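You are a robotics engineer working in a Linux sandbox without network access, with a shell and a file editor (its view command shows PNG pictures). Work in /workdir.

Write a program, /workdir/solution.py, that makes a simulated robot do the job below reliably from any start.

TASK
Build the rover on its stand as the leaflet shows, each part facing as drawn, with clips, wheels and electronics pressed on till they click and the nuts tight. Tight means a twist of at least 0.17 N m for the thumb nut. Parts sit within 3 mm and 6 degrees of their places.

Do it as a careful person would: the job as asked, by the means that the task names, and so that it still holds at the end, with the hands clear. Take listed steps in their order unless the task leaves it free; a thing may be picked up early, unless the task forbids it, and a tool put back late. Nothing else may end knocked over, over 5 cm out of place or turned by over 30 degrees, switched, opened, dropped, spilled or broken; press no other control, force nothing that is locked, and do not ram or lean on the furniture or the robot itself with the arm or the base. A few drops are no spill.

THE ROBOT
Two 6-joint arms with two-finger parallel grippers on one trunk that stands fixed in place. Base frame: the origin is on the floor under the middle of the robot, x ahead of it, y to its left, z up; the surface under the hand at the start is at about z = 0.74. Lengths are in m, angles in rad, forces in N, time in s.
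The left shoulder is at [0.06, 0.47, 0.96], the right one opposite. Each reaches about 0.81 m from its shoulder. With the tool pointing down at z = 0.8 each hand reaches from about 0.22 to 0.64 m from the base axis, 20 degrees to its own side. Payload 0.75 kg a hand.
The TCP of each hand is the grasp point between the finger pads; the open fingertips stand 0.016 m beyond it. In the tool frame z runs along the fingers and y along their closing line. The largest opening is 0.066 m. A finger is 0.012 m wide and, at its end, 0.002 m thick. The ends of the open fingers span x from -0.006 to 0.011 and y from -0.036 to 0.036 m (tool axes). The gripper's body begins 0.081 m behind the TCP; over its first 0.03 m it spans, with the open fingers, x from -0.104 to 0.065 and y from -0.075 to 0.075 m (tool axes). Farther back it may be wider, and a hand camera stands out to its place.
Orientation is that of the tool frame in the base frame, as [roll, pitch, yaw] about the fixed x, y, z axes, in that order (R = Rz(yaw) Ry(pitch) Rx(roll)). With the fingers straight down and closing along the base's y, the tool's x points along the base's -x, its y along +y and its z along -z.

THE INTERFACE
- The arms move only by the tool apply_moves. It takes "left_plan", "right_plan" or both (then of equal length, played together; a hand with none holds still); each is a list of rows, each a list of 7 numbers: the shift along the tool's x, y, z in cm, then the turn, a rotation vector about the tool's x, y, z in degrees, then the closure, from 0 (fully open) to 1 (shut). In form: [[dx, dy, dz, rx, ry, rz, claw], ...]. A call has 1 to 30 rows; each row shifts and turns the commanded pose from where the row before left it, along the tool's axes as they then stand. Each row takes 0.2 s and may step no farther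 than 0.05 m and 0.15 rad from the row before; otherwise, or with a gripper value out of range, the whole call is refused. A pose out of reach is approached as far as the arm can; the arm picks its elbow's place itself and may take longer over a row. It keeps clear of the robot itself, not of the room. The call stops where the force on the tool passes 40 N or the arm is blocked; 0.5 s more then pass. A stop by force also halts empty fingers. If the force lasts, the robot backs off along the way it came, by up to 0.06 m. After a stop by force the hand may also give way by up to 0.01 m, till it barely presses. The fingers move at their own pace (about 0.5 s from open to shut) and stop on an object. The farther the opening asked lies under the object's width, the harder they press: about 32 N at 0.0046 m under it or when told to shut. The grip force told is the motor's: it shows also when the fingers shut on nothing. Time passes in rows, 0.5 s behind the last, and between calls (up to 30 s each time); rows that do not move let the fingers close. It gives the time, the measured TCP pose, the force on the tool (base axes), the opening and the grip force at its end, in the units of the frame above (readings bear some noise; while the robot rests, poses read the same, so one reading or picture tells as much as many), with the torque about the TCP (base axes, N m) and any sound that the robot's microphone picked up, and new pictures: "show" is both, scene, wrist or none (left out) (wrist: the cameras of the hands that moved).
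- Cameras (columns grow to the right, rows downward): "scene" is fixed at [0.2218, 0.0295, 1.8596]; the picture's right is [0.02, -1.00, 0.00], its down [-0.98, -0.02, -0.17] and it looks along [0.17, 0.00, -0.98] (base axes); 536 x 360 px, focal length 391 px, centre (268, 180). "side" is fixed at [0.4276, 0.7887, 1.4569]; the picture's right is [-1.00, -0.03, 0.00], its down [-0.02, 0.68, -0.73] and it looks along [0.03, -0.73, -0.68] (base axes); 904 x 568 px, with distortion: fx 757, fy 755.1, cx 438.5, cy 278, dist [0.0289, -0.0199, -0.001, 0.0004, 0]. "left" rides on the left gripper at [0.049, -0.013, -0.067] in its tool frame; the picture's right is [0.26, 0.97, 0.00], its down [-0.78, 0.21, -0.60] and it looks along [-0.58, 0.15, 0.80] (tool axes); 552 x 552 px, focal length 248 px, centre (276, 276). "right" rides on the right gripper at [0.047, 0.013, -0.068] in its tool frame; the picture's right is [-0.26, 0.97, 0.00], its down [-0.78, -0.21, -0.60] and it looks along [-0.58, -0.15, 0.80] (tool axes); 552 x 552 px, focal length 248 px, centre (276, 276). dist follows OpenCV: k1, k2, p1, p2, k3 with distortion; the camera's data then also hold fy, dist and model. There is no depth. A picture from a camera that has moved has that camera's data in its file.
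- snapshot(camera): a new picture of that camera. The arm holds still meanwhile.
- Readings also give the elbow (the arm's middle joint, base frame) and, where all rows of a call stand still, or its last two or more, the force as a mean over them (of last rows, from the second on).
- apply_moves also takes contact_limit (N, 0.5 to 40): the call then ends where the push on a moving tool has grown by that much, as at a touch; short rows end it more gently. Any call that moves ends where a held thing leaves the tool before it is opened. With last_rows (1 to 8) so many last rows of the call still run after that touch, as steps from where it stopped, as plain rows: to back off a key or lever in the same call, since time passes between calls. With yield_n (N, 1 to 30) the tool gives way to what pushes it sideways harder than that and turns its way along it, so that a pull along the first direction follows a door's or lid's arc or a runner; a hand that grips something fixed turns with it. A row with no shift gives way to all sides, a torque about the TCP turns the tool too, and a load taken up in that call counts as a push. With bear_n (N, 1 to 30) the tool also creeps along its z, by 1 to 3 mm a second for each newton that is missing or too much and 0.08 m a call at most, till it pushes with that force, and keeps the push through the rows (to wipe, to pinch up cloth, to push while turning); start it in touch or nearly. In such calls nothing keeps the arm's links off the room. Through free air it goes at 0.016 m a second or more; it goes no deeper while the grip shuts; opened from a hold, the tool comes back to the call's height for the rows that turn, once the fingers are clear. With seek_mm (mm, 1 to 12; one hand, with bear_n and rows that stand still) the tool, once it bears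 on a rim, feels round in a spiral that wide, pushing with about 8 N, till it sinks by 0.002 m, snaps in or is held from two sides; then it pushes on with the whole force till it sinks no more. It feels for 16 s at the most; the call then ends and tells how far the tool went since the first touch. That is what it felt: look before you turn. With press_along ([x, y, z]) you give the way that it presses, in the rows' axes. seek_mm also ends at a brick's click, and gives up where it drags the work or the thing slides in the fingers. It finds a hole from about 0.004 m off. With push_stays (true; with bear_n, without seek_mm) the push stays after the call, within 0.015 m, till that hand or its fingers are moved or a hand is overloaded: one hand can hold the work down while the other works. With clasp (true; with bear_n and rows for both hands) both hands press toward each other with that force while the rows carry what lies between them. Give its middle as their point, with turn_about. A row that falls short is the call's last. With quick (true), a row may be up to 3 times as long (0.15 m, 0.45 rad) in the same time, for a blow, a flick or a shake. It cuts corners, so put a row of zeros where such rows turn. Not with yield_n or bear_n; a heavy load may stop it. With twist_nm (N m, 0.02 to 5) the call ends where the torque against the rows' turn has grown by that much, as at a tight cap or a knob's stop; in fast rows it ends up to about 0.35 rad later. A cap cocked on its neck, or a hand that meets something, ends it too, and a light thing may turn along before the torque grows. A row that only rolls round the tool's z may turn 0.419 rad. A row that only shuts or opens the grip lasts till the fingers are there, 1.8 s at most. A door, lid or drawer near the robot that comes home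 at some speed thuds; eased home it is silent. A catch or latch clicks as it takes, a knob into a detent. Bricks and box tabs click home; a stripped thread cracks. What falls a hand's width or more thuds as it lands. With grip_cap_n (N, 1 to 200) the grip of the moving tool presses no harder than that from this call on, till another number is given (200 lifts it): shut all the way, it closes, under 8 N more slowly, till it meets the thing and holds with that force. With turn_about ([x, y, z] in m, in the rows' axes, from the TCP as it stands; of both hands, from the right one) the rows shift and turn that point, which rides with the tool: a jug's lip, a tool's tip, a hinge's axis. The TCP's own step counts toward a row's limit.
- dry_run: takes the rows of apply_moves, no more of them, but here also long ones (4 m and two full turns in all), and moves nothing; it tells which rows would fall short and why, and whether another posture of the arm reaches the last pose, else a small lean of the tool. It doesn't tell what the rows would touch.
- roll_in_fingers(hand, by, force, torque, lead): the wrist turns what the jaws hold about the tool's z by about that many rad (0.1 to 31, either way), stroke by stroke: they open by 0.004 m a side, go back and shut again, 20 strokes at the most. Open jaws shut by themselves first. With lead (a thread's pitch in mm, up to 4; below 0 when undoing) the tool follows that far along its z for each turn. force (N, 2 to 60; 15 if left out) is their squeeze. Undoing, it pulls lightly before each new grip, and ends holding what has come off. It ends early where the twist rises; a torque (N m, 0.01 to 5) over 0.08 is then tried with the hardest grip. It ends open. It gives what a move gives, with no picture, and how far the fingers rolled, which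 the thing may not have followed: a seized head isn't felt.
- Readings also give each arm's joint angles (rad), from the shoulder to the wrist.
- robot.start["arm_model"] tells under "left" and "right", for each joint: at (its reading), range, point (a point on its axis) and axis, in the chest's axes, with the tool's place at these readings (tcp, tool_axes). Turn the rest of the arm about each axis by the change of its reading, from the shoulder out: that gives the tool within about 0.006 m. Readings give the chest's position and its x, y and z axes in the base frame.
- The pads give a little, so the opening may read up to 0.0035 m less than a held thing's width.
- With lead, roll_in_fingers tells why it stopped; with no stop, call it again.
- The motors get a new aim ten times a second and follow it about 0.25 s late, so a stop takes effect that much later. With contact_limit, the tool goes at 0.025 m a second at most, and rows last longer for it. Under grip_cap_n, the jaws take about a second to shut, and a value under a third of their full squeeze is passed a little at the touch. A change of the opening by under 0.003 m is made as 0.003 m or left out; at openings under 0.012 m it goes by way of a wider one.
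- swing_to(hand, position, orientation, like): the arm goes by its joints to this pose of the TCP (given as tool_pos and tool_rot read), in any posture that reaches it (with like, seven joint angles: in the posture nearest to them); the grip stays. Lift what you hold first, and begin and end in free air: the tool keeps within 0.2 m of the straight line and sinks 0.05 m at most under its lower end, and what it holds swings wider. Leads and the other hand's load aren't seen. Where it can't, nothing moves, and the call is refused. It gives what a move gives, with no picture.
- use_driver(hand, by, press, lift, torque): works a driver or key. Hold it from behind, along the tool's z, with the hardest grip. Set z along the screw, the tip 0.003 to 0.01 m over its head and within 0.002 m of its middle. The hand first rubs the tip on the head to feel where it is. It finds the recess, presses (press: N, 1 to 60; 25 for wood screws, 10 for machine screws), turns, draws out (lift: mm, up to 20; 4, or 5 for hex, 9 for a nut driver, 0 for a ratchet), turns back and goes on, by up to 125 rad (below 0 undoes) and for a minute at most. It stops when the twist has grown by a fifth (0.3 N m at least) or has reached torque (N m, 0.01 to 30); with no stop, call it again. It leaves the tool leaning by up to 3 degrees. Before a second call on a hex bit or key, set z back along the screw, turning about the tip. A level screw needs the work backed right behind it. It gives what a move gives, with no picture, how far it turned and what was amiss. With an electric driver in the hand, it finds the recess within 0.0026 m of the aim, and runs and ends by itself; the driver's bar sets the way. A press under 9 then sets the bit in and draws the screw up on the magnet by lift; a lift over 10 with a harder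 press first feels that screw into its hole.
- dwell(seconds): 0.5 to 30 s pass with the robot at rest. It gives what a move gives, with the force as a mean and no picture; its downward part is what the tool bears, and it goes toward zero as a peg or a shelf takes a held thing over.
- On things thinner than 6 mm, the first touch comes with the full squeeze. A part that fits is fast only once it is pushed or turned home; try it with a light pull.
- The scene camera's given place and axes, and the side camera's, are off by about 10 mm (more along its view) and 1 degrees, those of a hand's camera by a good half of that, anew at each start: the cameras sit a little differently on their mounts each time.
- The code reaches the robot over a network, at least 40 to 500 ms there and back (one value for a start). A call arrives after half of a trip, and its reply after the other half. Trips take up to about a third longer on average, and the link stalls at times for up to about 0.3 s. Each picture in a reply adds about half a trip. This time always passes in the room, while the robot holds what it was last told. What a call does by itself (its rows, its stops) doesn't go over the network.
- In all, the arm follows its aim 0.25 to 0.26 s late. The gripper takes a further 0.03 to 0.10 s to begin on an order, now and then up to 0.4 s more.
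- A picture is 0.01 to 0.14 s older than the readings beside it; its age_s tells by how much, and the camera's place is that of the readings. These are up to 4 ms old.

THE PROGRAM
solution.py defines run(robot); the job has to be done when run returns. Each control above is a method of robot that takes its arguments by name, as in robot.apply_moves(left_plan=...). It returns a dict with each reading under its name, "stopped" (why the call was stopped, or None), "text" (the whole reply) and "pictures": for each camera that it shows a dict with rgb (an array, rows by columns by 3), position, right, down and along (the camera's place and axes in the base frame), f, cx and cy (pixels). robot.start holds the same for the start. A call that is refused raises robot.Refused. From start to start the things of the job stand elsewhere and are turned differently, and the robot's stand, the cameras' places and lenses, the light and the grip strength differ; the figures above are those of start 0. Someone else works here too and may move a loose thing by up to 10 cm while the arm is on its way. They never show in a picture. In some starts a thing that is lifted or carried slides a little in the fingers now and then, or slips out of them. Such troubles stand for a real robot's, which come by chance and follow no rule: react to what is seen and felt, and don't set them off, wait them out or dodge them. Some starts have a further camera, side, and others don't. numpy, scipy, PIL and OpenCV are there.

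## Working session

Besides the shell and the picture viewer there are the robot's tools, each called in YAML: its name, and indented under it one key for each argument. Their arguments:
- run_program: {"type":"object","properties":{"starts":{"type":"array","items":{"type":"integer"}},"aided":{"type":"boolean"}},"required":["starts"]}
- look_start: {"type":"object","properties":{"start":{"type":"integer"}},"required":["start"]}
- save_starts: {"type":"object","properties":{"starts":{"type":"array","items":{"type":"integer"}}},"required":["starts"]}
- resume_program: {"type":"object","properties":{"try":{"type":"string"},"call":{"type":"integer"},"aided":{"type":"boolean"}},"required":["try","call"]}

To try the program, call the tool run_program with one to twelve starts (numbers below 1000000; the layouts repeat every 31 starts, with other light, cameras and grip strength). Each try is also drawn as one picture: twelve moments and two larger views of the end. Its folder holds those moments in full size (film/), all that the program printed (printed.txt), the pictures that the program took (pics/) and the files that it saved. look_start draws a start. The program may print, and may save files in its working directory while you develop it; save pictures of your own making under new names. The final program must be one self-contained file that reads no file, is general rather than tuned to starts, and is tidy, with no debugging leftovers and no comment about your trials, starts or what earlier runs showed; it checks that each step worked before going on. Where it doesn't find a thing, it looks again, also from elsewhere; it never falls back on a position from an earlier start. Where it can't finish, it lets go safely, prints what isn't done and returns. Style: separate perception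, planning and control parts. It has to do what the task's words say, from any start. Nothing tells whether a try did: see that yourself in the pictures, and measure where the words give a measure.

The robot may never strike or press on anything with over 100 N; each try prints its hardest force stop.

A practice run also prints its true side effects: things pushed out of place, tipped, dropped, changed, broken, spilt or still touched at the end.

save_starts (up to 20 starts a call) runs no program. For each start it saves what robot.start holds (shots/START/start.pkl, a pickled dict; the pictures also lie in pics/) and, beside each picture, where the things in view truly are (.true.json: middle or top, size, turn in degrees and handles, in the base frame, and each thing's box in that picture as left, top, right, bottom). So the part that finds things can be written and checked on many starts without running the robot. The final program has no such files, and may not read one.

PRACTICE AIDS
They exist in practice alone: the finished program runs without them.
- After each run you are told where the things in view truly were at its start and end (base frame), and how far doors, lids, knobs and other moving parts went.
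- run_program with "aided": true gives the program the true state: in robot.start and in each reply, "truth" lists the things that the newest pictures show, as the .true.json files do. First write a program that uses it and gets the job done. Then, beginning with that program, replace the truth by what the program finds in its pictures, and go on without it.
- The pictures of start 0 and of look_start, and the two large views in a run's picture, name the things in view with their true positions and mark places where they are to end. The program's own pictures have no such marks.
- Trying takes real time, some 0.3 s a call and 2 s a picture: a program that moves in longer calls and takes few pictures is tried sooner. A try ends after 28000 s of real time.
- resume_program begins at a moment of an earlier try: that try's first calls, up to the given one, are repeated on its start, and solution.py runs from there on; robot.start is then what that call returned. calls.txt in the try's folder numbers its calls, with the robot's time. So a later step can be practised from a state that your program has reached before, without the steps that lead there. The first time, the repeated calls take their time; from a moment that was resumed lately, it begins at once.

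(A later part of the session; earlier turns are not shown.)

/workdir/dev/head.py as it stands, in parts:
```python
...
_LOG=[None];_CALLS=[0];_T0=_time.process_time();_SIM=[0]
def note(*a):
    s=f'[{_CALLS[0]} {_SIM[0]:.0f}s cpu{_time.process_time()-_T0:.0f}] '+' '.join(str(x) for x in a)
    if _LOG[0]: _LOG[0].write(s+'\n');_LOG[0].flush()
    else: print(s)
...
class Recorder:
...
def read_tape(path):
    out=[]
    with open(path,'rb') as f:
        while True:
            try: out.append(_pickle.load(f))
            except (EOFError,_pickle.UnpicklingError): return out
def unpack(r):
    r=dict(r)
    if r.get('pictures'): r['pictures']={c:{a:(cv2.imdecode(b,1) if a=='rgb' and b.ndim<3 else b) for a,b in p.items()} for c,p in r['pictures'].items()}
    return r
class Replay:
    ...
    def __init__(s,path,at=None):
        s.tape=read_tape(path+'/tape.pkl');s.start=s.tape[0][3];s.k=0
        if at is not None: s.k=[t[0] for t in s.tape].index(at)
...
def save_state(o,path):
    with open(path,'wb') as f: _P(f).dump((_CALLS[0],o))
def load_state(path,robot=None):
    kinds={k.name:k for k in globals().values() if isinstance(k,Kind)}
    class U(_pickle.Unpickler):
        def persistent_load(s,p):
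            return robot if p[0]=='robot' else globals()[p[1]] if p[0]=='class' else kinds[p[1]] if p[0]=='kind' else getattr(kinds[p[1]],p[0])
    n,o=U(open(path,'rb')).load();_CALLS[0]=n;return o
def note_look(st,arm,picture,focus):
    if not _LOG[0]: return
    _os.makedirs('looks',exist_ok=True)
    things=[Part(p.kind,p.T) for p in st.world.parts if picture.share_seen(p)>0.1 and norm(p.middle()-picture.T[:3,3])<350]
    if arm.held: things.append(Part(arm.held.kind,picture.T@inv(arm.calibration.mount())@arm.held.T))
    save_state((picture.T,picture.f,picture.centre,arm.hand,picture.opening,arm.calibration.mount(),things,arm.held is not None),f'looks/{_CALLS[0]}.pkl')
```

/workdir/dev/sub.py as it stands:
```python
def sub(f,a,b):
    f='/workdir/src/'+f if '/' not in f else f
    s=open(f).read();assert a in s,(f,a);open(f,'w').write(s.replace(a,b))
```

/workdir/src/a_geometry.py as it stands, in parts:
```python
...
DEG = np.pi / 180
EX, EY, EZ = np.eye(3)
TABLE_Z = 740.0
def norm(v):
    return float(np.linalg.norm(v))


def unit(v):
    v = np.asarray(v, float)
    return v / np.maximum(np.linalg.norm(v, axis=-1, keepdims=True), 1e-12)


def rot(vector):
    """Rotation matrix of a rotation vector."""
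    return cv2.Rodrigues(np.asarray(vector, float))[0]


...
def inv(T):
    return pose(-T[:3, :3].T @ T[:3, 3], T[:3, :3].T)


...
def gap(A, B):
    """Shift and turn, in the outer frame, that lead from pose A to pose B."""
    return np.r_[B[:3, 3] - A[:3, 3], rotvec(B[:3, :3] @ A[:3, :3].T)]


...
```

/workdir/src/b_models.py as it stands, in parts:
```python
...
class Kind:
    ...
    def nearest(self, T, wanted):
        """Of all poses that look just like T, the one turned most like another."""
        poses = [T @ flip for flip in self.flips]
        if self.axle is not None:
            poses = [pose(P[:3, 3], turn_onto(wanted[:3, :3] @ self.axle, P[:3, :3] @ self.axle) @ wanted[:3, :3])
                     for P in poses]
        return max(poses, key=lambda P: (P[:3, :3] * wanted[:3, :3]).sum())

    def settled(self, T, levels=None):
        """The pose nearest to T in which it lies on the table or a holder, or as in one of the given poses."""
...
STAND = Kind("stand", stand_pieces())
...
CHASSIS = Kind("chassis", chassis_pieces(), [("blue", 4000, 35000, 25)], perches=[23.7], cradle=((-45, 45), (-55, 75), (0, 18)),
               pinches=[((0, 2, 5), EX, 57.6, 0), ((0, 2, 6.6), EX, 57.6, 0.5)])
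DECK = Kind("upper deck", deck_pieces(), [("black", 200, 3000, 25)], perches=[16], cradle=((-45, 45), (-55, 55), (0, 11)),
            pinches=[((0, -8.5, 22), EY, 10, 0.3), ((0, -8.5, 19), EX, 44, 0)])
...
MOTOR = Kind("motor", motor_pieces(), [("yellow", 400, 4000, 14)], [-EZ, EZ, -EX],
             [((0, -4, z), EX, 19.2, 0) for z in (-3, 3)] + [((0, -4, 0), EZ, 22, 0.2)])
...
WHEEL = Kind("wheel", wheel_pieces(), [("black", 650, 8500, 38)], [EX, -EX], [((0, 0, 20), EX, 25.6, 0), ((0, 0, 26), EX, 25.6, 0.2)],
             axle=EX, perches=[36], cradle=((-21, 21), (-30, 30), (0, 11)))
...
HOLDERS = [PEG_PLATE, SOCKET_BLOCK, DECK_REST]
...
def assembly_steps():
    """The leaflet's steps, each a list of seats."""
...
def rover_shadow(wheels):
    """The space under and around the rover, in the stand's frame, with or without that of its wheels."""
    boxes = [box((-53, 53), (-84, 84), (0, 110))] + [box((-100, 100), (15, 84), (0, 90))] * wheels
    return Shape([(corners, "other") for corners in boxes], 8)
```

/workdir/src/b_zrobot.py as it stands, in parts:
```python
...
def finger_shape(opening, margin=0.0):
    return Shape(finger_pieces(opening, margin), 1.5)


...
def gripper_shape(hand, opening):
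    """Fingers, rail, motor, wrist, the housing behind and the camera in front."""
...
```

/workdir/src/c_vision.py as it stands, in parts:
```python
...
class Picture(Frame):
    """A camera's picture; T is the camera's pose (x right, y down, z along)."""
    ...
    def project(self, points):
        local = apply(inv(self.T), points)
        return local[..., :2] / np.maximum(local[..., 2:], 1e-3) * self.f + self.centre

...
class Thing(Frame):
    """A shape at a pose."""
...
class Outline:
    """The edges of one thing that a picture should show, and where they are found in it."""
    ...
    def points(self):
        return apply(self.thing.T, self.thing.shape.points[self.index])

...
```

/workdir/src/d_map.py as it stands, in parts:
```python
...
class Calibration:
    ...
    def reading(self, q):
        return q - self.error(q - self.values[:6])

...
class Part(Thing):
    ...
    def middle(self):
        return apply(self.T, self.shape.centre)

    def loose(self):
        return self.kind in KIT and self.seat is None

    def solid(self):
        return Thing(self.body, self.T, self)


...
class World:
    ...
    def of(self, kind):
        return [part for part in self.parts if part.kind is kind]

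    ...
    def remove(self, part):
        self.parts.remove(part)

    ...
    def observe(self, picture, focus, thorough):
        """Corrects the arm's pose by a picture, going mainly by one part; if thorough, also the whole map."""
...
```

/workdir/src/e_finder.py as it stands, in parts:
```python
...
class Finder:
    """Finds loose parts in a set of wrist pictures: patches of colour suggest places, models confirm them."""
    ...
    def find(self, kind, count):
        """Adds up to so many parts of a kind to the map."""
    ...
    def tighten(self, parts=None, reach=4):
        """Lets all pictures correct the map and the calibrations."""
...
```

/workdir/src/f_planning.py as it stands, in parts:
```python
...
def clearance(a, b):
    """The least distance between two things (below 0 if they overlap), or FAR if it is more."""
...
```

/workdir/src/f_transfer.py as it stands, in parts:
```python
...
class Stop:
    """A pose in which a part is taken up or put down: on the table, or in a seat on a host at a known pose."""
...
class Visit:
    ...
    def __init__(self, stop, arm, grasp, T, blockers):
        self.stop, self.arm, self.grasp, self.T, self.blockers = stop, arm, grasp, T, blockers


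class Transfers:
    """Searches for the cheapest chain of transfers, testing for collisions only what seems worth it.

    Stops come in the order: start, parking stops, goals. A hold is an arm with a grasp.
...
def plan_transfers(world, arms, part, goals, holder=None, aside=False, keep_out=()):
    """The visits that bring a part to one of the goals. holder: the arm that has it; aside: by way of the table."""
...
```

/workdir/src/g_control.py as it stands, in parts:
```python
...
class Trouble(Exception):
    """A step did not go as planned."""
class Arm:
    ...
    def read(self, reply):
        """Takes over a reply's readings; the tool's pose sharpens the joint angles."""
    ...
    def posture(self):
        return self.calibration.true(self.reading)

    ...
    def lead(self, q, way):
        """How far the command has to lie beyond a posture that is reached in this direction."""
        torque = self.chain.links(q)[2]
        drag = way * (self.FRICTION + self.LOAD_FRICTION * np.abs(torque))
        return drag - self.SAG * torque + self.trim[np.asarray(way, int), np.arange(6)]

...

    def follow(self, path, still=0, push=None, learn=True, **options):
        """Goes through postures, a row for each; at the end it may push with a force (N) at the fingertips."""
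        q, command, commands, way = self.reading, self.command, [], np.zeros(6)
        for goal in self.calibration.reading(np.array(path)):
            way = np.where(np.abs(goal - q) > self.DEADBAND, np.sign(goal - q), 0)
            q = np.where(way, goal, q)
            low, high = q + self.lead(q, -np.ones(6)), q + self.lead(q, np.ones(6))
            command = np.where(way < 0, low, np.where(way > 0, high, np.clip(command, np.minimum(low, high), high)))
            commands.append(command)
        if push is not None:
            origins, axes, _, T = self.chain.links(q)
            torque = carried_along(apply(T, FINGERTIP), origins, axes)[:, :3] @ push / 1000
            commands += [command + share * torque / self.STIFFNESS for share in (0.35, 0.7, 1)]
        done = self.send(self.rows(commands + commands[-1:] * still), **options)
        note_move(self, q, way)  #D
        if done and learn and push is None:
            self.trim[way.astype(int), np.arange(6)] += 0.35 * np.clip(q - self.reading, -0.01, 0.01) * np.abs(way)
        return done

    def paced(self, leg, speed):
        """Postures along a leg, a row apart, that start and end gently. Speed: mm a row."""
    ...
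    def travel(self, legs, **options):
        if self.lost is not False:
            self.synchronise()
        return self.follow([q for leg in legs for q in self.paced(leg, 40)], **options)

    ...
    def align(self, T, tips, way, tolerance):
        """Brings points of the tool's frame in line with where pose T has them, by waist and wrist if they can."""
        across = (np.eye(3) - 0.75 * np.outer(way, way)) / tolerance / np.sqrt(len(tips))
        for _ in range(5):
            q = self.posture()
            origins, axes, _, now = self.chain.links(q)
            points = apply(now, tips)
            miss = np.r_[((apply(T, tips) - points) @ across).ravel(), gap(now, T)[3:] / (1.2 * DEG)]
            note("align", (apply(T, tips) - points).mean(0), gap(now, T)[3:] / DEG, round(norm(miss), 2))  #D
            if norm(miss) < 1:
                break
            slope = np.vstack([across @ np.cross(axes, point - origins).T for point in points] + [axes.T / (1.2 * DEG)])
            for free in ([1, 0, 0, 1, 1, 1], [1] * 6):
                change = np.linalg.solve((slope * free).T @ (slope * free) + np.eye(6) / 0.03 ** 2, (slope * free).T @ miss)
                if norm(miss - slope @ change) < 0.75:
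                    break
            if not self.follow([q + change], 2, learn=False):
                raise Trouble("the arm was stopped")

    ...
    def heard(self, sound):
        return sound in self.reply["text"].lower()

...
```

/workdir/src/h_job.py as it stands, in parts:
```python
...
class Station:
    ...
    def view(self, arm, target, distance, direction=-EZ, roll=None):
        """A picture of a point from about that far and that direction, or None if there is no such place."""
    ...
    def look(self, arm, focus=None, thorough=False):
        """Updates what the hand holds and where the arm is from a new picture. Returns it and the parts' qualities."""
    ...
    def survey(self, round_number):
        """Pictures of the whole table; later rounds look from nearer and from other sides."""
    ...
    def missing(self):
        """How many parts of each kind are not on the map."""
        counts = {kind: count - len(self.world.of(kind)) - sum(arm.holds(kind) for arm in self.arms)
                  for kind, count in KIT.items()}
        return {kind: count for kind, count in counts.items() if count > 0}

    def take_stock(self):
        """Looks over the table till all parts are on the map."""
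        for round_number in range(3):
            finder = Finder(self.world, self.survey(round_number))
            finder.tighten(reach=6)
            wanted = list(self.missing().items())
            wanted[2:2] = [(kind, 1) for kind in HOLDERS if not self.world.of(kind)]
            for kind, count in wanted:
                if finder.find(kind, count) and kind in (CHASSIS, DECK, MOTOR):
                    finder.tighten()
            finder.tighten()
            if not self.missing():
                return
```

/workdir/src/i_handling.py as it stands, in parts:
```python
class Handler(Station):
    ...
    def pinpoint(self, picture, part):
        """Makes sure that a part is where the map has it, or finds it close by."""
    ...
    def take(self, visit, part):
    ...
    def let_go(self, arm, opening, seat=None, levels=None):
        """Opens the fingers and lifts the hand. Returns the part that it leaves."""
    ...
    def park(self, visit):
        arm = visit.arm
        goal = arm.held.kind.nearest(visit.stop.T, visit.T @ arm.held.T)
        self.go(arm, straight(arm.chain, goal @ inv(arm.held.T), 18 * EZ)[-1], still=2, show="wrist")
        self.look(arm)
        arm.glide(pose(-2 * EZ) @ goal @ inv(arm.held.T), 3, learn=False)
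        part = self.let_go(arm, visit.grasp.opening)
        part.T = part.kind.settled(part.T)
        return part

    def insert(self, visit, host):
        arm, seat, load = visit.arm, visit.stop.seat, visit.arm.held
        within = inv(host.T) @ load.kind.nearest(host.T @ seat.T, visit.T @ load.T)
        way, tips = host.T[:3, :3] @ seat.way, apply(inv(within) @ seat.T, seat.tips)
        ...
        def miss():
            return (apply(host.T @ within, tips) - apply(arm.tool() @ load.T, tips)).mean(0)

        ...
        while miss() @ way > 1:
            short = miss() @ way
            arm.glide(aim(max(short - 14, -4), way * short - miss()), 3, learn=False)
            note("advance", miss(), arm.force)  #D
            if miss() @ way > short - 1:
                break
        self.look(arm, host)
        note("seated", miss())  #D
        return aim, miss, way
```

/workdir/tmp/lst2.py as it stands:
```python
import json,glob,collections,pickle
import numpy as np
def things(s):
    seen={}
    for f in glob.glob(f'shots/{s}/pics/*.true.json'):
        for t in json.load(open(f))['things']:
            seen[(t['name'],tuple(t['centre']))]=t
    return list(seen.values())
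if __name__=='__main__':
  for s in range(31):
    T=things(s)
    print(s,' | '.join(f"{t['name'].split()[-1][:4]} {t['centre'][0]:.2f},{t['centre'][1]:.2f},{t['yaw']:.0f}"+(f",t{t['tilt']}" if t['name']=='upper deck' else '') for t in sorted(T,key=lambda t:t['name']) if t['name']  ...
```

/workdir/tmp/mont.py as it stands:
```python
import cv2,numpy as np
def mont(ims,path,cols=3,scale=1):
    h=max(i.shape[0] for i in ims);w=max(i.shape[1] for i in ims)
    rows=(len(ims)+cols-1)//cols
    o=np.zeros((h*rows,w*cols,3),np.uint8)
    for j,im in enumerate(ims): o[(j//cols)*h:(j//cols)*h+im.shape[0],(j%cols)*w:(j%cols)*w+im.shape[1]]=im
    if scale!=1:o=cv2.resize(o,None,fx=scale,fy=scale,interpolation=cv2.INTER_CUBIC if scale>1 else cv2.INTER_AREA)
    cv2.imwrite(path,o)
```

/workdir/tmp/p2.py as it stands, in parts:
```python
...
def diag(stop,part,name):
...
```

```bash
cd /workdir && cat > tmp/e1.py <<'E'
exec(open('dev/sub.py').read())
sub('g_control.py','''    def follow(self, path, still=0, push=None, learn=True, **options):
        """Goes through postures, a row for each; at the end it may push with a force (N) at the fingertips."""
        q, command, commands, way = self.reading, self.command, [], np.zeros(6)
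        for goal in self.calibration.reading(np.array(path)):
            way = np.where(np.abs(goal - q) > self.DEADBAND, np.sign(goal - q), 0)
            q = np.where(way, goal, q)
            low, high = q + self.lead(q, -np.ones(6)), q + self.lead(q, np.ones(6))
''','''    def follow(self, path, still=0, push=None, learn=True, insist=False, **options):
        """Goes through postures, a row for each; at the end it may push with a force (N) at the fingertips.

        learn: nothing will be touched, so a miss tells of friction; insist: add to the command that the joints resist.
        """
        q, command, commands, way = self.reading, self.command, [], np.zeros(6)
        for goal in self.calibration.reading(np.array(path)):
            way = np.where(np.abs(goal - q) > self.DEADBAND, np.sign(goal - q), 0)
            q, onward = np.where(way, goal, q), command + goal - q
            low, high = q + self.lead(q, -np.ones(6)), q + self.lead(q, np.ones(6))
            if insist:
                low, high = np.minimum(low, np.where(way, onward, command)), np.maximum(high, np.where(way, onward, command))
''')
sub('g_control.py','self.follow([q + change], 2, learn=False)','self.follow([q + change], 2, learn=False, insist=True)')
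sub('g_control.py','''        return self.follow([q for leg in legs for q in self.paced(leg, 40)], **options)''','''        return self.follow([q for leg in legs for q in self.paced(leg, 40)], **options)''')
sub('h_job.py','''    def take_stock(self):
        """Looks over the table till all parts are on the map."""
        for round_number in range(3):
            finder = Finder(self.world, self.survey(round_number))
            finder.tighten(reach=6)
            wanted = list(self.missing().items())
            wanted[2:2] = [(kind, 1) for kind in HOLDERS if not self.world.of(kind)]
            for kind, count in wanted:
                if finder.find(kind, count) and kind in (CHASSIS, DECK, MOTOR):
                    finder.tighten()
            finder.tighten()
            if not self.missing():
                return
''','''    def take_stock(self, needed, rounds=(0, 1, 2)):
        """Looks over the table till all parts of the needed kinds are on the map."""
        for round_number in rounds:
            if not set(needed) & set(self.missing()):
                return
            finder = Finder(self.world, self.survey(round_number))
            finder.tighten(reach=6)
            wanted = list(self.missing().items())
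            wanted[2:2] = [(kind, 1) for kind in HOLDERS if not self.world.of(kind)]
            for kind, count in wanted:
                if finder.find(kind, count) and kind in (CHASSIS, DECK, MOTOR):
                    finder.tighten()
            finder.tighten()

    def nearest_arm(self, point):
        return min(self.arms, key=lambda arm: norm(point - arm.chain.shoulder) + 500 * bool(arm.held))

    def search_around(self, spot, doubted=None):
        """Looks around a place from several sides, and enters what is missing from the map there."""
        arm, target = self.nearest_arm(spot), np.array([*spot[:2], TABLE_Z])
        outward = unit((target - arm.chain.shoulder) * [1, 1, 0])
        shifts = [70 * rot(a * DEG * EZ) @ outward for a in (0, 120, 240)]
        pictures = [self.view(arm, target + shift, 225, unit(0.45 * outward - shift / 200 - EZ)) for shift in shifts]
        finder = Finder(self.world, [picture for picture in pictures + [self.view(arm, target, 180)] if picture])
        finder.tighten()
        if doubted and doubted.absences:
            self.world.remove(doubted)
        for kind, count in self.missing().items():
            finder.find(kind, count)
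        finder.tighten()

    def update_map(self):
        """Finds again the loose parts that pictures no longer show in their places."""
        for part in list(self.world.parts):
            if part.loose() and part.absences >= 3:
                self.search_around(part.middle(), part)
''')
E
python3 tmp/e1.py
cat > src/j_build.py <<'E'


class Builder(Handler):
    """Works through the leaflet."""

    def __init__(self, robot):
        super().__init__(robot)
        self.seats = [seat for step in assembly_steps() for seat in step]

    def host_pose(self, kind):
        """Where a host is, or where it will be."""
        seated = [part for part in self.world.of(kind) if not part.loose()]
        seat = next((seat for seat in self.seats if seat.kind is kind), None)
        return seated[0].T if seated else self.host_pose(seat.host) @ seat.T

    def goals(self, seats):
        return [Stop(self.host_pose(seat.host), seat) for seat in seats]

    def filled(self, seat):
        return any(part.seat is seat for part in self.world.parts)

    def holder(self):
        return next((arm for arm in self.arms if arm.held), None)

    def put_aside(self, part, keep_out=(), depth=0):
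        """Moves a part to a free place from which it can later go to its seat."""
        goals = self.goals([seat for seat in self.seats if seat.kind is part.kind and not self.filled(seat)])
        _, visits = plan_transfers(self.world, self.arms, part, goals, aside=True, keep_out=keep_out)
        if not visits:
            raise Trouble(f"no way to put the {part.kind.name} aside")
        if self.make_way(part, visits[:2], keep_out, depth + 1):
            self.take(visits[0], part)
            self.park(visits[1])

    def make_way(self, part, visits, keep_out=(), depth=0):
        """True if nothing is in the way of the visits; otherwise it puts one thing aside."""
        blockers = [blocker for visit in visits for blocker in visit.blockers if blocker is not part]
        if blockers and depth > 2:
            raise Trouble("too many things are in the way")
        if blockers:
            self.put_aside(blockers[0], [*keep_out, *(thing for visit in visits for thing in visit.space(part.kind))], depth)
        return not blockers

    def clear_stand(self, seat):
        """True if no loose part lies where the rover is to be; otherwise it puts one aside."""
        wheels = self.seats.index(seat) >= [seat.kind for seat in self.seats].index(WHEEL)
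        shadow = Thing(rover_shadow(wheels), self.host_pose(STAND))
        for part in self.world.parts:
            if part.loose() and part.kind is not CHASSIS and clearance(part.solid(), shadow) < 8:
                self.put_aside(part)
                return False
        return True

    def choose(self, seat):
        """The loose part that is easiest to bring to a seat, and the visits for that."""
        if not any(part.loose() for part in self.world.of(seat.kind)):
            self.take_stock([seat.kind])
        best, goals = (np.inf, [], None), self.goals([seat])
        for part in sorted(self.world.of(seat.kind), key=lambda part: norm(part.middle() - goals[0].T[:3, 3])):
            if part.loose() and best[0] > 2 * Transfers.TRANSFER:
                best = min(best, (*plan_transfers(self.world, self.arms, part, goals), part), key=lambda entry: entry[0])
        if not best[1]:
            raise Trouble(f"no {seat.kind.name} can be brought to its seat")
        return best[2], best[1]

    def advance(self, seat):
        """Makes one transfer toward filling a seat."""
        self.update_map()
        if not self.clear_stand(seat):
            return
        part, visits = self.choose(seat)
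        if not self.make_way(part, visits):
            return
        self.take(visits[0], part)
        if visits[1].stop.seat is None:
            self.park(visits[1])
        else:
            self.mount(visits[1], self.world.of(seat.host)[0])

    def fill(self, seat):
        troubles = 0
        for _ in range(24):
            try:
                self.advance(seat)
            except Trouble as trouble:
                print(f"{seat.kind.name}: {trouble}")
                note("TROUBLE", trouble)  #D
                troubles += 1
                self.recover()
            checkpoint(self)  #D
            if self.filled(seat) or troubles > 7:
                break
        return self.filled(seat)

    def recover(self):
        if self.holder():
            raise RuntimeError("holding")

    def build(self):
        for seat in self.seats:
            if not self.filled(seat) and not self.fill(seat):
                return
E
cat > tmp/e1.py <<'E'
exec(open('dev/sub.py').read())
sub('f_transfer.py','''        self.stop, self.arm, self.grasp, self.T, self.blockers = stop, arm, grasp, T, blockers
''','''        self.stop, self.arm, self.grasp, self.T, self.blockers = stop, arm, grasp, T, blockers

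    def space(self, kind):
        """What the hand and the part take up there."""
        return [Thing(gripper_shape(self.arm.hand, self.grasp.opening), self.T), Thing(kind.body, self.stop.T)]
''')
sub('i_handling.py','''        part.T = part.kind.settled(part.T)
        return part
''','''        part.T = part.kind.settled(part.T)
        picture = arm.picture()
        self.pinpoint(picture, part)
        self.world.observe(picture, part, True)
        note_look(self, arm, picture, part)  #D
''')
sub('i_handling.py','''        return aim, miss, way
''','''        if seat.fix == "click":
            for force in (8, 14, 20, 28):
                arm.follow([arm.posture()], 3, push=force * way, show="wrist")
                note("push", force, miss(), arm.force, arm.reply["text"][-200:])  #D
                clicked = arm.heard("click")
                self.look(arm, host)
                note("seen", miss())  #D
                if clicked:
                    break
        return aim, miss, way

    def mount(self, visit, host):
        seat = visit.stop.seat
        self.insert(visit, host)
        part = self.let_go(visit.arm, visit.grasp.opening, seat, [host.T @ seat.T])
        self.look(visit.arm, host, True)
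        note("RESULT", seat.kind.name, gap(inv(host.T) @ part.kind.nearest(part.T, host.T @ seat.T), seat.T) * [1, 1, 1, 57, 57, 57])  #D
''')
E
python3 tmp/e1.py
cat >> dev/head.py <<'E'
def checkpoint(st):
    if _LOG[0]: save_state(st,f'state{_CALLS[0]}.pkl');note('checkpoint',sum(st.filled(s) for s in st.seats))
def revive(path,robot):
    st=load_state(path,robot);st.__class__=Builder;old=getattr(st,'seats',[]);st.seats=[x for step in assembly_steps() for x in step]
    for p in st.world.parts+[s.part for s in st.world.sightings]:
        p.__dict__.setdefault('levels',None);p.__dict__.setdefault('absences',0)
        if p.seat is not None and p.seat not in st.seats: p.seat=min([x for x in st.seats if x.kind is p.kind],key=lambda x:norm((x.T-p.seat.T)[:3,3]))
    for a in st.arms:
        c=a.calibration
        if not hasattr(c,'local'): c.local,c.local_doubt,c.locality=np.zeros(6),np.diag(c.LOCAL_SPREAD**2),np.zeros(6)
    return st
E
cat > res.sh <<'E'
#!/bin/bash
# res.sh RUN STATE NSEATS : dev build that resumes from a saved state and fills seats up to NSEATS
cd /workdir
cat > tmp/tail.py <<F
def run(robot):
    _LOG[0]=open('log.txt','w');robot=Recorder(robot)
    try:
        st=revive('/workdir/runs/$1/$2.pkl',robot)
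        for seat in st.seats[:${3:-99}]:
            if not st.filled(seat) and not st.fill(seat): break
    except Exception: note(_tb.format_exc());print('FAILED')
F
./build.sh tmp/tail.py
E
chmod +x res.sh; ./res.sh 015_start23 state65 5
```

```text
(no output)
```

resume_program:
  try: "015_start23"
  call: 65

```text
start 23: the program ran to its end; ended at 524 s after 142 calls; force stops 1, the hardest at 48 N; side effects: none; picture: runs/016_start23/film.png
truly, at the start (base frame, m): rover chassis middle [0.357, 0.157, 0.784], turned -92.0 degrees; upper deck middle [0.465, -0.215, 0.767], turned 112.0 degrees; rover battery middle [0.28, -0.018, 0.75], turned 21.0 degrees; rover motor middle [0.238, 0.063, 0.751], turned 23.0 degrees; rover motor middle [0.25, -0.149, 0.751], turned 148.0 degrees; tall spacer middle [0.612, 0.25, 0.761], turned -140.0 degrees; tall spacer middle [0.487, 0.151, 0.761], turned -4.0 degrees; tall spacer middle [0.547, 0.078, 0.761], turned 103.0 degrees; tall spacer middle [0.33, 0.336, 0.761], turned 149.0 degrees; rover wheel middle [0.258, 0.294, 0.776], turned -171.0 degrees; motor clip middle [0.335, 0.048, 0.748], turned -112.0 degrees; rover wheel middle [0.267, -0.266, 0.776], turned 30.0 degrees; motor clip middle [0.235, -0.394, 0.748], turned 174.0 degrees; thumb nut middle [0.568, -0.437, 0.746], turned -140.0 degrees; thumb nut middle [0.614, -0.351, 0.746], turned 77.0 degrees; thumb nut middle [0.457, -0.41, 0.746], turned 39.0 degrees
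truly, at the end (base frame, m): rover chassis middle [0.424, -0.051, 0.804], turned -90.0 degrees; upper deck middle [0.465, -0.215, 0.767], turned 112.0 degrees; rover battery middle [0.387, -0.05, 0.794], turned 90.0 degrees; rover motor middle [0.45, -0.003, 0.795], turned 105.0 degrees; rover motor middle [0.45, -0.098, 0.795], turned 94.0 degrees; tall spacer middle [0.612, 0.25, 0.761], turned -140.0 degrees; tall spacer middle [0.487, 0.151, 0.761], turned -4.0 degrees; tall spacer middle [0.547, 0.078, 0.761], turned 103.0 degrees; tall spacer middle [0.33, 0.336, 0.761], turned 149.0 degrees; rover wheel middle [0.258, 0.294, 0.776], turned -171.0 degrees; motor clip middle [0.447, -0.011, 0.802], turned 92.0 degrees; rover wheel middle [0.267, -0.266, 0.776], turned 30.0 degrees; motor clip middle [0.235, -0.394, 0.748], turned 174.0 degrees; thumb nut middle [0.568, -0.437, 0.746], turned -140.0 degrees; thumb nut middle [0.614, -0.351, 0.746], turned 77.0 degrees; thumb nut middle [0.457, -0.41, 0.746], turned 39.0 degrees
battery: the battery is not where it was
```

```bash
cd /workdir; grep -v -E "examine|observe|align" runs/016_start23/log.txt | cut -c1-260; cat > tmp/lk.py <<'E'
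# lk.py RUN CALL[,CALL..] [x0,y0,x1,y1,scale,cols] : pictures of a run with the model's edges
exec(open('/workdir/dev/lib.py').read())
run=glob.glob('/workdir/runs/%03d_*'%int(sys.argv[1]))[0];calls=[int(c) for c in sys.argv[2].split(',')]
x0,y0,x1,y1,sc,cols=eval(sys.argv[3]) if len(sys.argv)>3 else (0,0,552,552,1,3)
plain=len(sys.argv)>4
tape={t[0]:t for t in read_tape(run+'/tape.pkl')};ims=[]
for c in calls:
    pics=unpack(tape[c][3]).get('pictures')
    if not pics: print('no picture',c);continue
    data=list(pics.values())[0];im=cv2.resize(data['rgb'][y0:y1,x0:x1,::-1],None,fx=sc,fy=sc,interpolation=cv2.INTER_CUBIC)
    f=f'{run}/looks/{c}.pkl'
    if os.path.exists(f) and not plain:
        T,ff,cen,hand,op,mount,things,held=load_state(f);p=Picture(data);p.T=T
        fing=Thing(finger_shape(op),T@inv(mount))
        for k,t in enumerate(things+[fing]):
            o=Outline(p,t,things+[fing])
            for q in (p.project(o.points())+.5-[x0,y0])*sc-.5:
                cv2.circle(im,tuple((q*16).astype(int)),9,(255,0,255) if t is fing else (0,255,255) if held and k==len(things)-1 else (0,255,0),-1,cv2.LINE_AA,4)
    cv2.putText(im,str(c),(5,20),0,0.7,(0,0,255),2);ims.append(im)
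if os.path.exists('/workdir/tmp/a.png'): os.remove('/workdir/tmp/a.png')
while len(ims)%cols and len(ims)>cols: ims.append(0*ims[0])
cv2.imwrite('/workdir/tmp/a.png',np.vstack([np.hstack(ims[k:k+cols]) for k in range(0,len(ims),cols)]))
E
```

```text
[65 0s cpu0] plan battery 3.2 | r w38 [283. -18. 740.] tilt 0  | r w38 [390. -49. 784.] tilt 0 
[66 200s cpu0] opening 49 49.0 0.1
[68 213s cpu0] pinpoint battery 0.08 14.0
[68 213s cpu0] TROUBLE the battery is not where it was
[68 213s cpu0] checkpoint 1
[71 224s cpu2] found battery 0.86 [239.57 -65.66 750.69]
[71 224s cpu2] plan battery 3.4 | r w38 [240. -66. 740.] tilt 5  | r w38 [390. -49. 784.] tilt 5 
[72 227s cpu2] opening 49 49.0 0.0
[74 236s cpu2] pinpoint battery 0.9 0.5
[82 249s cpu2] opening 0 37.2 29.8
[82 249s cpu2] settle 0.74 [-0.02  0.05 -0.28 -0.15  0.09  0.03] pinch at [ 4.62  0.03 10.2 ]
[83 252s cpu2] load battery 0.74 [ 0.03  0.04 -0.07 -0.08  0.    0.03] free [ 0.04  0.07 -0.09 -0.15  0.02  0.04] 0.74
[85 264s cpu2] load battery 0.77 [ 0.08  0.1  -0.06 -0.21  0.1   0.02] free [ 0.1   0.13 -0.08 -0.3   0.13  0.03] 0.77
[86 266s cpu3] load battery 0.76 [ 0.04  0.08  0.05 -0.06  0.08 -0.01] free [ 0.04  0.1   0.04 -0.1   0.08 -0.01] 0.76
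[91 274s cpu3] probe [0. 0. 0.] [-1.65 -1.48 -9.65] [-4.72 -6.57 10.93]
[92 275s cpu3] load battery 0.8 [ 0.03  0.1   0.01 -0.07 -0.06  0.01] free [ 0.04  0.11 -0.   -0.11 -0.06  0.01] 0.8
[92 275s cpu3] seen [-1.7  -1.85 -9.77]
[99 286s cpu3] probe [-0.99 -0.68 -0.  ] [ 0.7   0.27 -2.35] [0.75 0.77 2.46]
[100 287s cpu3] load battery 0.76 [ 0.01  0.07  0.03 -0.01 -0.1   0.  ] free [ 0.    0.07  0.03 -0.01 -0.11 -0.01] 0.76
[100 287s cpu3] seen [ 0.69  0.4  -1.92]
[101 289s cpu3] advance [ 0.38 -0.02 -0.92] [ -7.21 -10.05   7.66]
[102 290s cpu3] load battery 0.8 [ 0.    0.1   0.03 -0.06 -0.14  0.03] free [-0.    0.1   0.03 -0.08 -0.15  0.02] 0.8
[102 290s cpu3] seated [ 0.26 -0.16 -0.88]
[104 293s cpu3] opening 49 49.1 0.1
[105 296s cpu4] RESULT battery [ 0.27  0.07 -0.3   0.02 -0.06  0.18]
[105 296s cpu4] checkpoint 2
[105 296s cpu5] plan motor 6.9 | l w19 [241.  54. 751.] tilt 0  | l w19 [267.  -2. 751.] tilt 0  | r w19 [267.  -2. 751.] tilt 10  | r w19 [454. -11. 795.] tilt 10 
[105 296s cpu6] plan motor inf
[106 300s cpu6] opening 30 30.0 0.3
[108 311s cpu6] pinpoint motor 0.78 0.8
[116 324s cpu6] opening 0 17.9 29.6
[116 324s cpu6] settle 0.64 [ 0.45 -0.14 -0.16  0.39 -0.32 -0.1 ] pinch at [ 2.27  0.07 11.04]
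[117 327s cpu7] load motor 0.57 [-0.02  0.03  0.07  0.2  -0.15 -0.09] free [-0.04  0.01  0.17  0.56 -0.35 -0.11] 0.52
[119 337s cpu7] load motor 0.7 [ 0.   -0.01  0.11  0.13 -0.15  0.02] free [-0.   -0.01  0.16  0.25 -0.25  0.01] 0.71
[122 342s cpu7] opening 30 29.9 0.0
[123 345s cpu7] pinpoint motor 0.87 0.8
[123 345s cpu7] checkpoint 2
[123 345s cpu7] plan motor 3.7 | r w19 [268.  -2. 751.] tilt 10  | r w19 [454. -11. 795.] tilt 10 
[124 347s cpu7] opening 30 30.2 0.1
[126 358s cpu7] pinpoint motor 0.93 0.8
[134 371s cpu7] opening 0 17.9 30.0
[134 371s cpu7] settle 0.83 [ 0.25 -0.65  0.3   0.43 -0.18  0.13] pinch at [ 2.84 -0.14 10.66]
[135 374s cpu7] load motor 0.78 [ 0.03 -0.06  0.13  0.03  0.1   0.06] free [ 0.03 -0.12  0.32  0.13  0.3   0.1 ] 0.8
[136 381s cpu8] load motor 0.66 [-0.04 -0.03  0.11 -0.   -0.03  0.01] free [-0.06 -0.11  0.25  0.16 -0.2   0.02] 0.66
[137 383s cpu8] load motor 0.67 [-0.03 -0.02  0.08 -0.02  0.01 -0.02] free [-0.04 -0.04  0.16 -0.    0.05 -0.02] 0.67
[143 392s cpu8] probe [0. 0. 0.] [1.11 1.06 0.27] [-3.38 -4.82  3.06]
[144 393s cpu8] load motor 0.65 [-0.05 -0.03  0.11  0.05 -0.06 -0.07] free [-0.07 -0.1   0.23  0.24 -0.23 -0.08] 0.66
[144 393s cpu8] seen [0.96 0.7  0.34]
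[145 395s cpu8] load motor 0.65 [-0.04 -0.03  0.12  0.05 -0.03 -0.08] free [-0.06 -0.1   0.29  0.25 -0.13 -0.1 ] 0.66
[145 395s cpu8] seated [0.81 0.52 0.48]
[147 398s cpu8] opening 30 29.9 0.0
[148 401s cpu8] RESULT motor [-0.91  1.31  0.09  0.07 -0.05  0.  ]
[148 401s cpu8] checkpoint 3
[148 401s cpu8] plan motor 3.7 | r w19 [ 255. -141.  751.] tilt 5  | r w19 [453. -89. 795.] tilt 5 
[149 402s cpu8] opening 30 29.9 0.1
[151 411s cpu8] pinpoint motor 0.78 1.6
[155 418s cpu9] opening 0 17.9 30.2
[155 418s cpu9] settle 0.61 [-0.5   0.39 -0.25  0.21  0.99 -0.23] pinch at [ 3.07 -0.17 11.43]
[156 421s cpu9] load motor 0.6 [ 0.01  0.08 -0.02  0.02  0.1  -0.03] free [ 0.31  0.02 -0.13  0.97  1.35  0.37] 0.6
[157 426s cpu9] load motor 0.54 [ 0.04 -0.03  0.04  0.07  0.05 -0.03] free [-0.1  -0.26  0.28  1.13 -0.41 -0.05] 0.55
[158 428s cpu9] load motor 0.54 [ 0.06 -0.05  0.04  0.1   0.06 -0.06] free [ 0.04 -0.18  0.25  0.8   0.18  0.04] 0.55
[164 437s cpu9] probe [0. 0. 0.] [ -2.52  -2.41 -10.25] [ 0.53  0.31 13.46]
[165 438s cpu9] load motor 0.54 [ 0.07 -0.05  0.02  0.11  0.12 -0.01] free [ 0.24 -0.14  0.14  0.78  1.02  0.3 ] 0.55
[165 438s cpu9] seen [ -2.64  -2.75 -10.19]
[172 449s cpu9] probe [-1.18 -0.21 -0.  ] [ 0.14 -0.72 -7.65] [-1.12 -1.5   9.68]
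[173 450s cpu9] load motor 0.48 [-0.14 -0.09  0.05  0.07  0.17 -0.18] free [ 0.05 -0.42  0.38  1.35  1.39  0.13] 0.51
[173 450s cpu9] seen [-0.08  0.8  -1.31]
[174 452s cpu9] advance [-0.53  0.24  0.6 ] [-4.76 -3.89  6.74]
[175 453s cpu9] load motor 0.5 [-0.15 -0.16  0.02  0.09  0.1  -0.09] free [ 0.11 -0.25  0.35  0.68  1.61  0.1 ] 0.5
[175 453s cpu10] seated [-0.6   0.4   0.66]
[177 456s cpu10] opening 30 29.9 0.0
[178 459s cpu10] RESULT motor [ 0.03 -0.23  0.14 -0.01  0.06 -0.34]
[178 459s cpu10] checkpoint 4
[178 459s cpu10] plan clip 5.1 | l w27 [337.  48. 748.] tilt 45  | l w27 [450. -11. 802.] tilt 45 
[179 460s cpu10] opening 38 38.0 0.0
[181 470s cpu10] pinpoint clip 0.84 0.7
[186 479s cpu10] opening 0 25.7 30.1
[186 479s cpu10] settle 0.65 [ 0.41  0.77 -0.47  0.04  0.27  0.06] pinch at [ 3.33  0.2  11.14]
[187 482s cpu10] load clip 0.63 [ 0.23 -0.05 -0.31 -0.04  0.06  0.  ] free [ 0.46 -0.09 -0.73 -0.06  0.27  0.02] 0.63
[189 490s cpu11] load clip 0.5 [ 0.19 -0.01  0.04  0.03 -0.04 -0.23] free [ 0.38 -0.05 -0.36  0.15  0.61 -0.39] 0.49
[190 493s cpu11] load clip 0.46 [ 0.18 -0.02  0.09 -0.04 -0.05 -0.27] free [ 0.49 -0.06 -0.47 -0.1   0.8  -0.48] 0.47
[196 502s cpu11] probe [0. 0. 0.] [  0.47   0.36 -14.34] [-5.51 10.76  3.  ]
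[197 503s cpu11] load clip 0.45 [ 0.09 -0.13 -0.05  0.04  0.13 -0.03] free [ 0.53 -0.31 -0.81  0.25  0.74  0.04] 0.48
[197 503s cpu11] seen [  0.57   0.43 -14.37]
[198 506s cpu11] advance [-0.17 -0.58 -1.83] [-1.91  3.04  4.49]
[199 507s cpu11] advance [-1.44  0.64 -1.61] [-2.3   0.82  7.89]
[200 508s cpu11] load clip 0.44 [ 0.17 -0.12 -0.02  0.05 -0.07 -0.05] free [ 0.53 -0.22 -0.52  0.22  0.95 -0.06] 0.46
[200 508s cpu11] seated [-0.98  0.51 -1.57]
[201 511s cpu11] push 8 [ 0.05 -0.64  0.19] [ 2.41 -2.49 14.03] .4358, 1.2499]
left joints allow a turn about the tool's z of: [1.571, -4.363]
chest position: [0.0001, 0.0001, 0.96]
chest axes: [[1.0, 0.0, 0.0002], [0.0, 1.0, 0.0], [-0.0002, 0.0, 1.0]]
heard: snap
[201 511s cpu11] load clip 0.43 [ 0.21 -0.08  0.    0.05 -0.06 -0.03] free [ 0.7  -0.21 -0.44  0.53  1.95 -0.2 ] 0.47
[201 511s cpu11] seen [ 0.25 -0.4   0.39]
[202 513s cpu12] push 14 [ 2.59 -0.95  1.44] [ 8.12 -7.01 21.99] 0309, -0.4358, 1.2499]
left joints allow a turn about the tool's z of: [1.571, -4.363]
chest position: [0.0, 0.0001, 0.96]
chest axes: [[1.0, 0.0, 0.0002], [0.0, 1.0, 0.0001], [-0.0002, -0.0001, 1.0]]
[202 513s cpu12] SLIP [ 1.34 -0.09  0.08 -0.76  6.35 -0.2 ] 0.41 0.51
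[202 513s cpu12] load clip 0.51 [0. 0. 0. 0. 0. 0.] free [0. 0. 0. 0. 0. 0.] 0.51
[202 513s cpu12] seen [-0.4  -0.95  0.73]
[203 516s cpu12] push 20 [7.48 0.68 7.21] [ 9.8  -5.4  22.82] -0.0309, -0.4358, 1.2499]
left joints allow a turn about the tool's z of: [1.571, -4.363]
chest position: [0.0002, -0.0001, 0.96]
chest axes: [[1.0, 0.0, 0.0], [0.0, 1.0, 0.0003], [0.0, -0.0003, 1.0]]
[203 516s cpu12] SLIP [ 5.57 -0.15  1.64  0.09  2.96  4.09] 0.07 0.35
[203 516s cpu12] load clip 0.35 [0. 0. 0. 0. 0. 0.] free [0. 0. 0. 0. 0. 0.] 0.35
[203 516s cpu12] seen [ 1.11 -1.27  5.42]
[204 518s cpu12] STOPPED left stopped in row 7 (left hand): the force on the tool passed its limit at 48 N (the readings are from after the stop); the commanded pose is now the measured one time_s: 518.1
left_tool_pos: [0.4352, -0.0046, 0.8023]
left_tool_rot: [2.927, -0.487, 0.339]
left_ft_force: [1.0, -1.4, 0.9]
left_mean force: [11.93, -6.13, 37.81]
left_torque: [-0.15, 0.09, -0.11]
left_width: 0.0261
left_gripper_force: 30.2
left_joint angles: [1.037, 0.881, 0.0, 1.136, -0.562, 0.87
[204 518s cpu12] push 28 [2.7  0.51 6.47] [11.93 -6.13 37.81] pop
stops so far: 1, the hardest at 48 N
stopped in row 7 (left hand): the force on the tool passed its limit at 48 N (the readings are from after the stop); the commanded pose is now the measured one
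[204 518s cpu12] SLIP [ 2.83  0.51 -3.8  -2.45  5.25  1.33] 0.22 0.54
[204 518s cpu12] load clip 0.54 [0. 0. 0. 0. 0. 0.] free [0. 0. 0. 0. 0. 0.] 0.54
[204 518s cpu12] seen [0.34 0.19 1.73]
[206 521s cpu12] opening 38 38.1 0.1
[207 524s cpu12] RESULT clip [ 2.52  0.38  1.71 -0.19  9.29 -3.42]
[207 524s cpu12] checkpoint 5
```

```bash
cd /workdir && python3 tmp/lk.py 16 92,105,144,148,178,201,203,204,207 "(100,60,460,420,1.5,3)"; python3 - <<'E'
exec(open('/workdir/dev/lib.py').read())
for t in read_tape('/workdir/runs/016_start23/tape.pkl'):
    tx=t[3].get('text','')
    if 'heard' in tx: print(t[0],[l for l in tx.split('\n') if 'heard' in l], [k for k in t[3] if 'left' not in k and 'right' not in k])
E
grep -E "^\[(8[5-9]|9[0-9]|13[6-9]|14[0-8]|15[7-9]|16[0-5]) " runs/016_start23/log.txt | grep -E "align|observe" | cut -c1-330
```

```text
201 ['heard: snap'] ['stopped', 'text', 'time_s', 'chest position', 'chest axes', 'heard', 'pictures']
204 ['heard: pop'] ['stopped', 'text', 'time_s', 'chest position', 'chest axes', 'heard', 'stops so far', 'pictures']
206 ['heard: snap'] ['stopped', 'text', 'time_s', 'chest position', 'chest axes', 'heard', 'stops so far', 'pictures']
[85 264s cpu3] observe stand:0.49(0.0,0.6,-0.1) socke:0.57(-0.1,0.1,-0.5) wheel:0.75(0.0,0.1,-0.1) clip:0.66(0.4,0.1,0.2) beaco:0.63(0.6,0.9,0.2) *chass:0.55(0.1,0.1,-0.0) low [] local [-0.09  0.08 -0.08 -0.03 -0.36 -0.23]
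[86 266s cpu3] observe stand:0.48(-0.3,0.4,-0.2) socke:0.60(-0.7,-0.3,-0.5) wheel:0.70(-0.4,0.0,-0.1) clip:0.71(-0.2,0.0,0.6) beaco:0.61(0.2,0.7,0.2) *chass:0.54(-0.0,-0.0,-0.1) low [] local [-0.05  0.18  0.03  0.16  0.01  0.44]
[86 266s cpu3] align [1.56 0.65 0.74] [ 0.16 -0.52  0.3 ] 5.73
[87 268s cpu3] align [ 0.18 -0.74  1.9 ] [-0.23 -0.18 -0.15] 3.02
[88 269s cpu3] align [-0.42  1.45  0.11] [0.37 0.15 0.09] 5.04
[89 270s cpu3] align [ 0.25 -0.3  -0.18] [-0.06  0.01  0.2 ] 1.38
[90 272s cpu3] align [-0.23 -0.09 -0.6 ] [-0.1   0.03  0.06] 0.99
[92 275s cpu3] observe stand:0.47(-0.6,0.5,0.2) socke:0.60(-0.4,-0.1,-0.5) wheel:0.69(-0.3,0.1,-0.1) clip:0.62(-0.1,0.5,-0.5) clip:0.72(0.2,0.3,0.5) beaco:0.61(0.4,1.2,0.3) *chass:0.57(-0.1,0.5,-0.1) low [] local [ 0.29  0.2  -0.3   0.28 -0.32  0.42]
[93 277s cpu3] align [-0.47  0.38 -0.11] [ 0.17 -0.08  0.19] 2.07
[94 278s cpu3] align [-0.06  0.32 -0.29] [ 0.21 -0.07  0.1 ] 1.15
[95 279s cpu3] align [ 0.62 -1.3  -0.53] [-0.16 -0.17 -0.14] 4.84
[96 281s cpu3] align [ 0.34 -0.21 -0.21] [-0.13 -0.34 -0.16] 1.44
[97 282s cpu3] align [ 0.88  1.57 -0.87] [ 0.32 -0.48 -0.09] 6.07
[136 381s cpu8] observe stand:0.42(1.6,-0.2,0.4) space:0.58(0.3,-0.1,-0.0) *chass:0.64(0.1,0.2,-0.1) low [('space', 0.39)] local [-0.    0.16 -0.13  0.03 -0.53  0.43]
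[137 383s cpu8] observe *chass:0.57(0.5,0.2,0.0) low [('stand', 0.4), ('space', 0.33)] local [-0.16  0.13 -0.33 -0.44 -1.1  -0.27]
[137 383s cpu8] align [-0.33  0.65 -1.12] [-0.17  0.19  0.17] 2.65
[138 385s cpu8] align [-0.55  0.58 -1.06] [-0.16  0.31  0.2 ] 2.86
[139 386s cpu8] align [1.32 0.96 4.99] [ 0.3  -0.33 -0.26] 6.9
[140 388s cpu8] align [ 0.54 -0.56 -1.67] [-0.29 -0.11 -0.04] 2.96
[141 389s cpu8] align [-0.55  0.13 -0.83] [-0.24  0.14 -0.01] 2.04
[144 393s cpu8] observe *chass:0.54(0.7,0.8,-0.3) low [('stand', 0.39), ('space', 0.34)] local [-0.15  0.34 -0.53 -0.18 -2.67  0.29]
[145 395s cpu8] observe *chass:0.54(0.8,0.7,-0.3) low [('stand', 0.38), ('space', 0.27)] local [-0.25  0.44 -0.56 -0.21 -3.4   0.38]
[148 401s cpu8] observe clip:0.80(0.4,0.2,0.1) space:0.48(-0.2,-1.1,1.6) space:0.58(0.5,0.0,0.1) *chass:0.65(0.7,0.7,0.0) motor:0.68(0.1,-0.3,0.8) low [('stand', 0.4)] local [-0.14  0.38 -0.48 -0.5  -1.94  0.72]
[157 426s cpu9] observe stand:0.43(0.7,0.5,0.7) upper:0.69(0.1,0.2,0.1) space:0.55(0.9,0.7,-1.0) *chass:0.56(0.4,0.6,0.1) batte:0.89(-0.0,0.4,-0.5) motor:0.64(-0.6,-0.5,1.0) low [] local [ 0.34  0.08 -0.24 -0.15 -0.95  1.33]
[158 428s cpu9] observe upper:0.67(0.1,-0.4,-0.2) space:0.50(0.8,0.2,-1.0) *chass:0.53(0.4,0.6,0.0) batte:0.89(-0.1,0.3,-0.5) motor:0.61(-0.7,-1.0,1.3) low [('stand', 0.38)] local [ 0.42  0.25 -0.39 -0.76 -0.3   2.42]
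[158 428s cpu9] align [ 0.19 -0.52 -1.51] [-0.14  0.01 -0.23] 2.3
[159 430s cpu9] align [ 0.19 -0.62 -1.51] [-0.15  0.02 -0.23] 2.55
[160 431s cpu9] align [ 0.03 -0.66 -1.5 ] [-0.13  0.04 -0.24] 2.57
[161 432s cpu9] align [-0.36 -0.99 -1.41] [-0.27  0.14  0.02] 3.72
[162 434s cpu9] align [-0.69 -0.94 -1.11] [-0.36  0.18  0.11] 4.01
[165 438s cpu9] observe upper:0.68(-0.2,-0.0,-0.3) space:0.46(0.8,0.6,-1.2) *chass:0.53(0.0,0.7,-0.2) batte:0.89(-0.2,0.4,-0.7) motor:0.63(-0.9,-0.8,1.2) low [('stand', 0.33)] local [ 0.61  0.43 -0.4  -0.28 -0.14  2.49]
```

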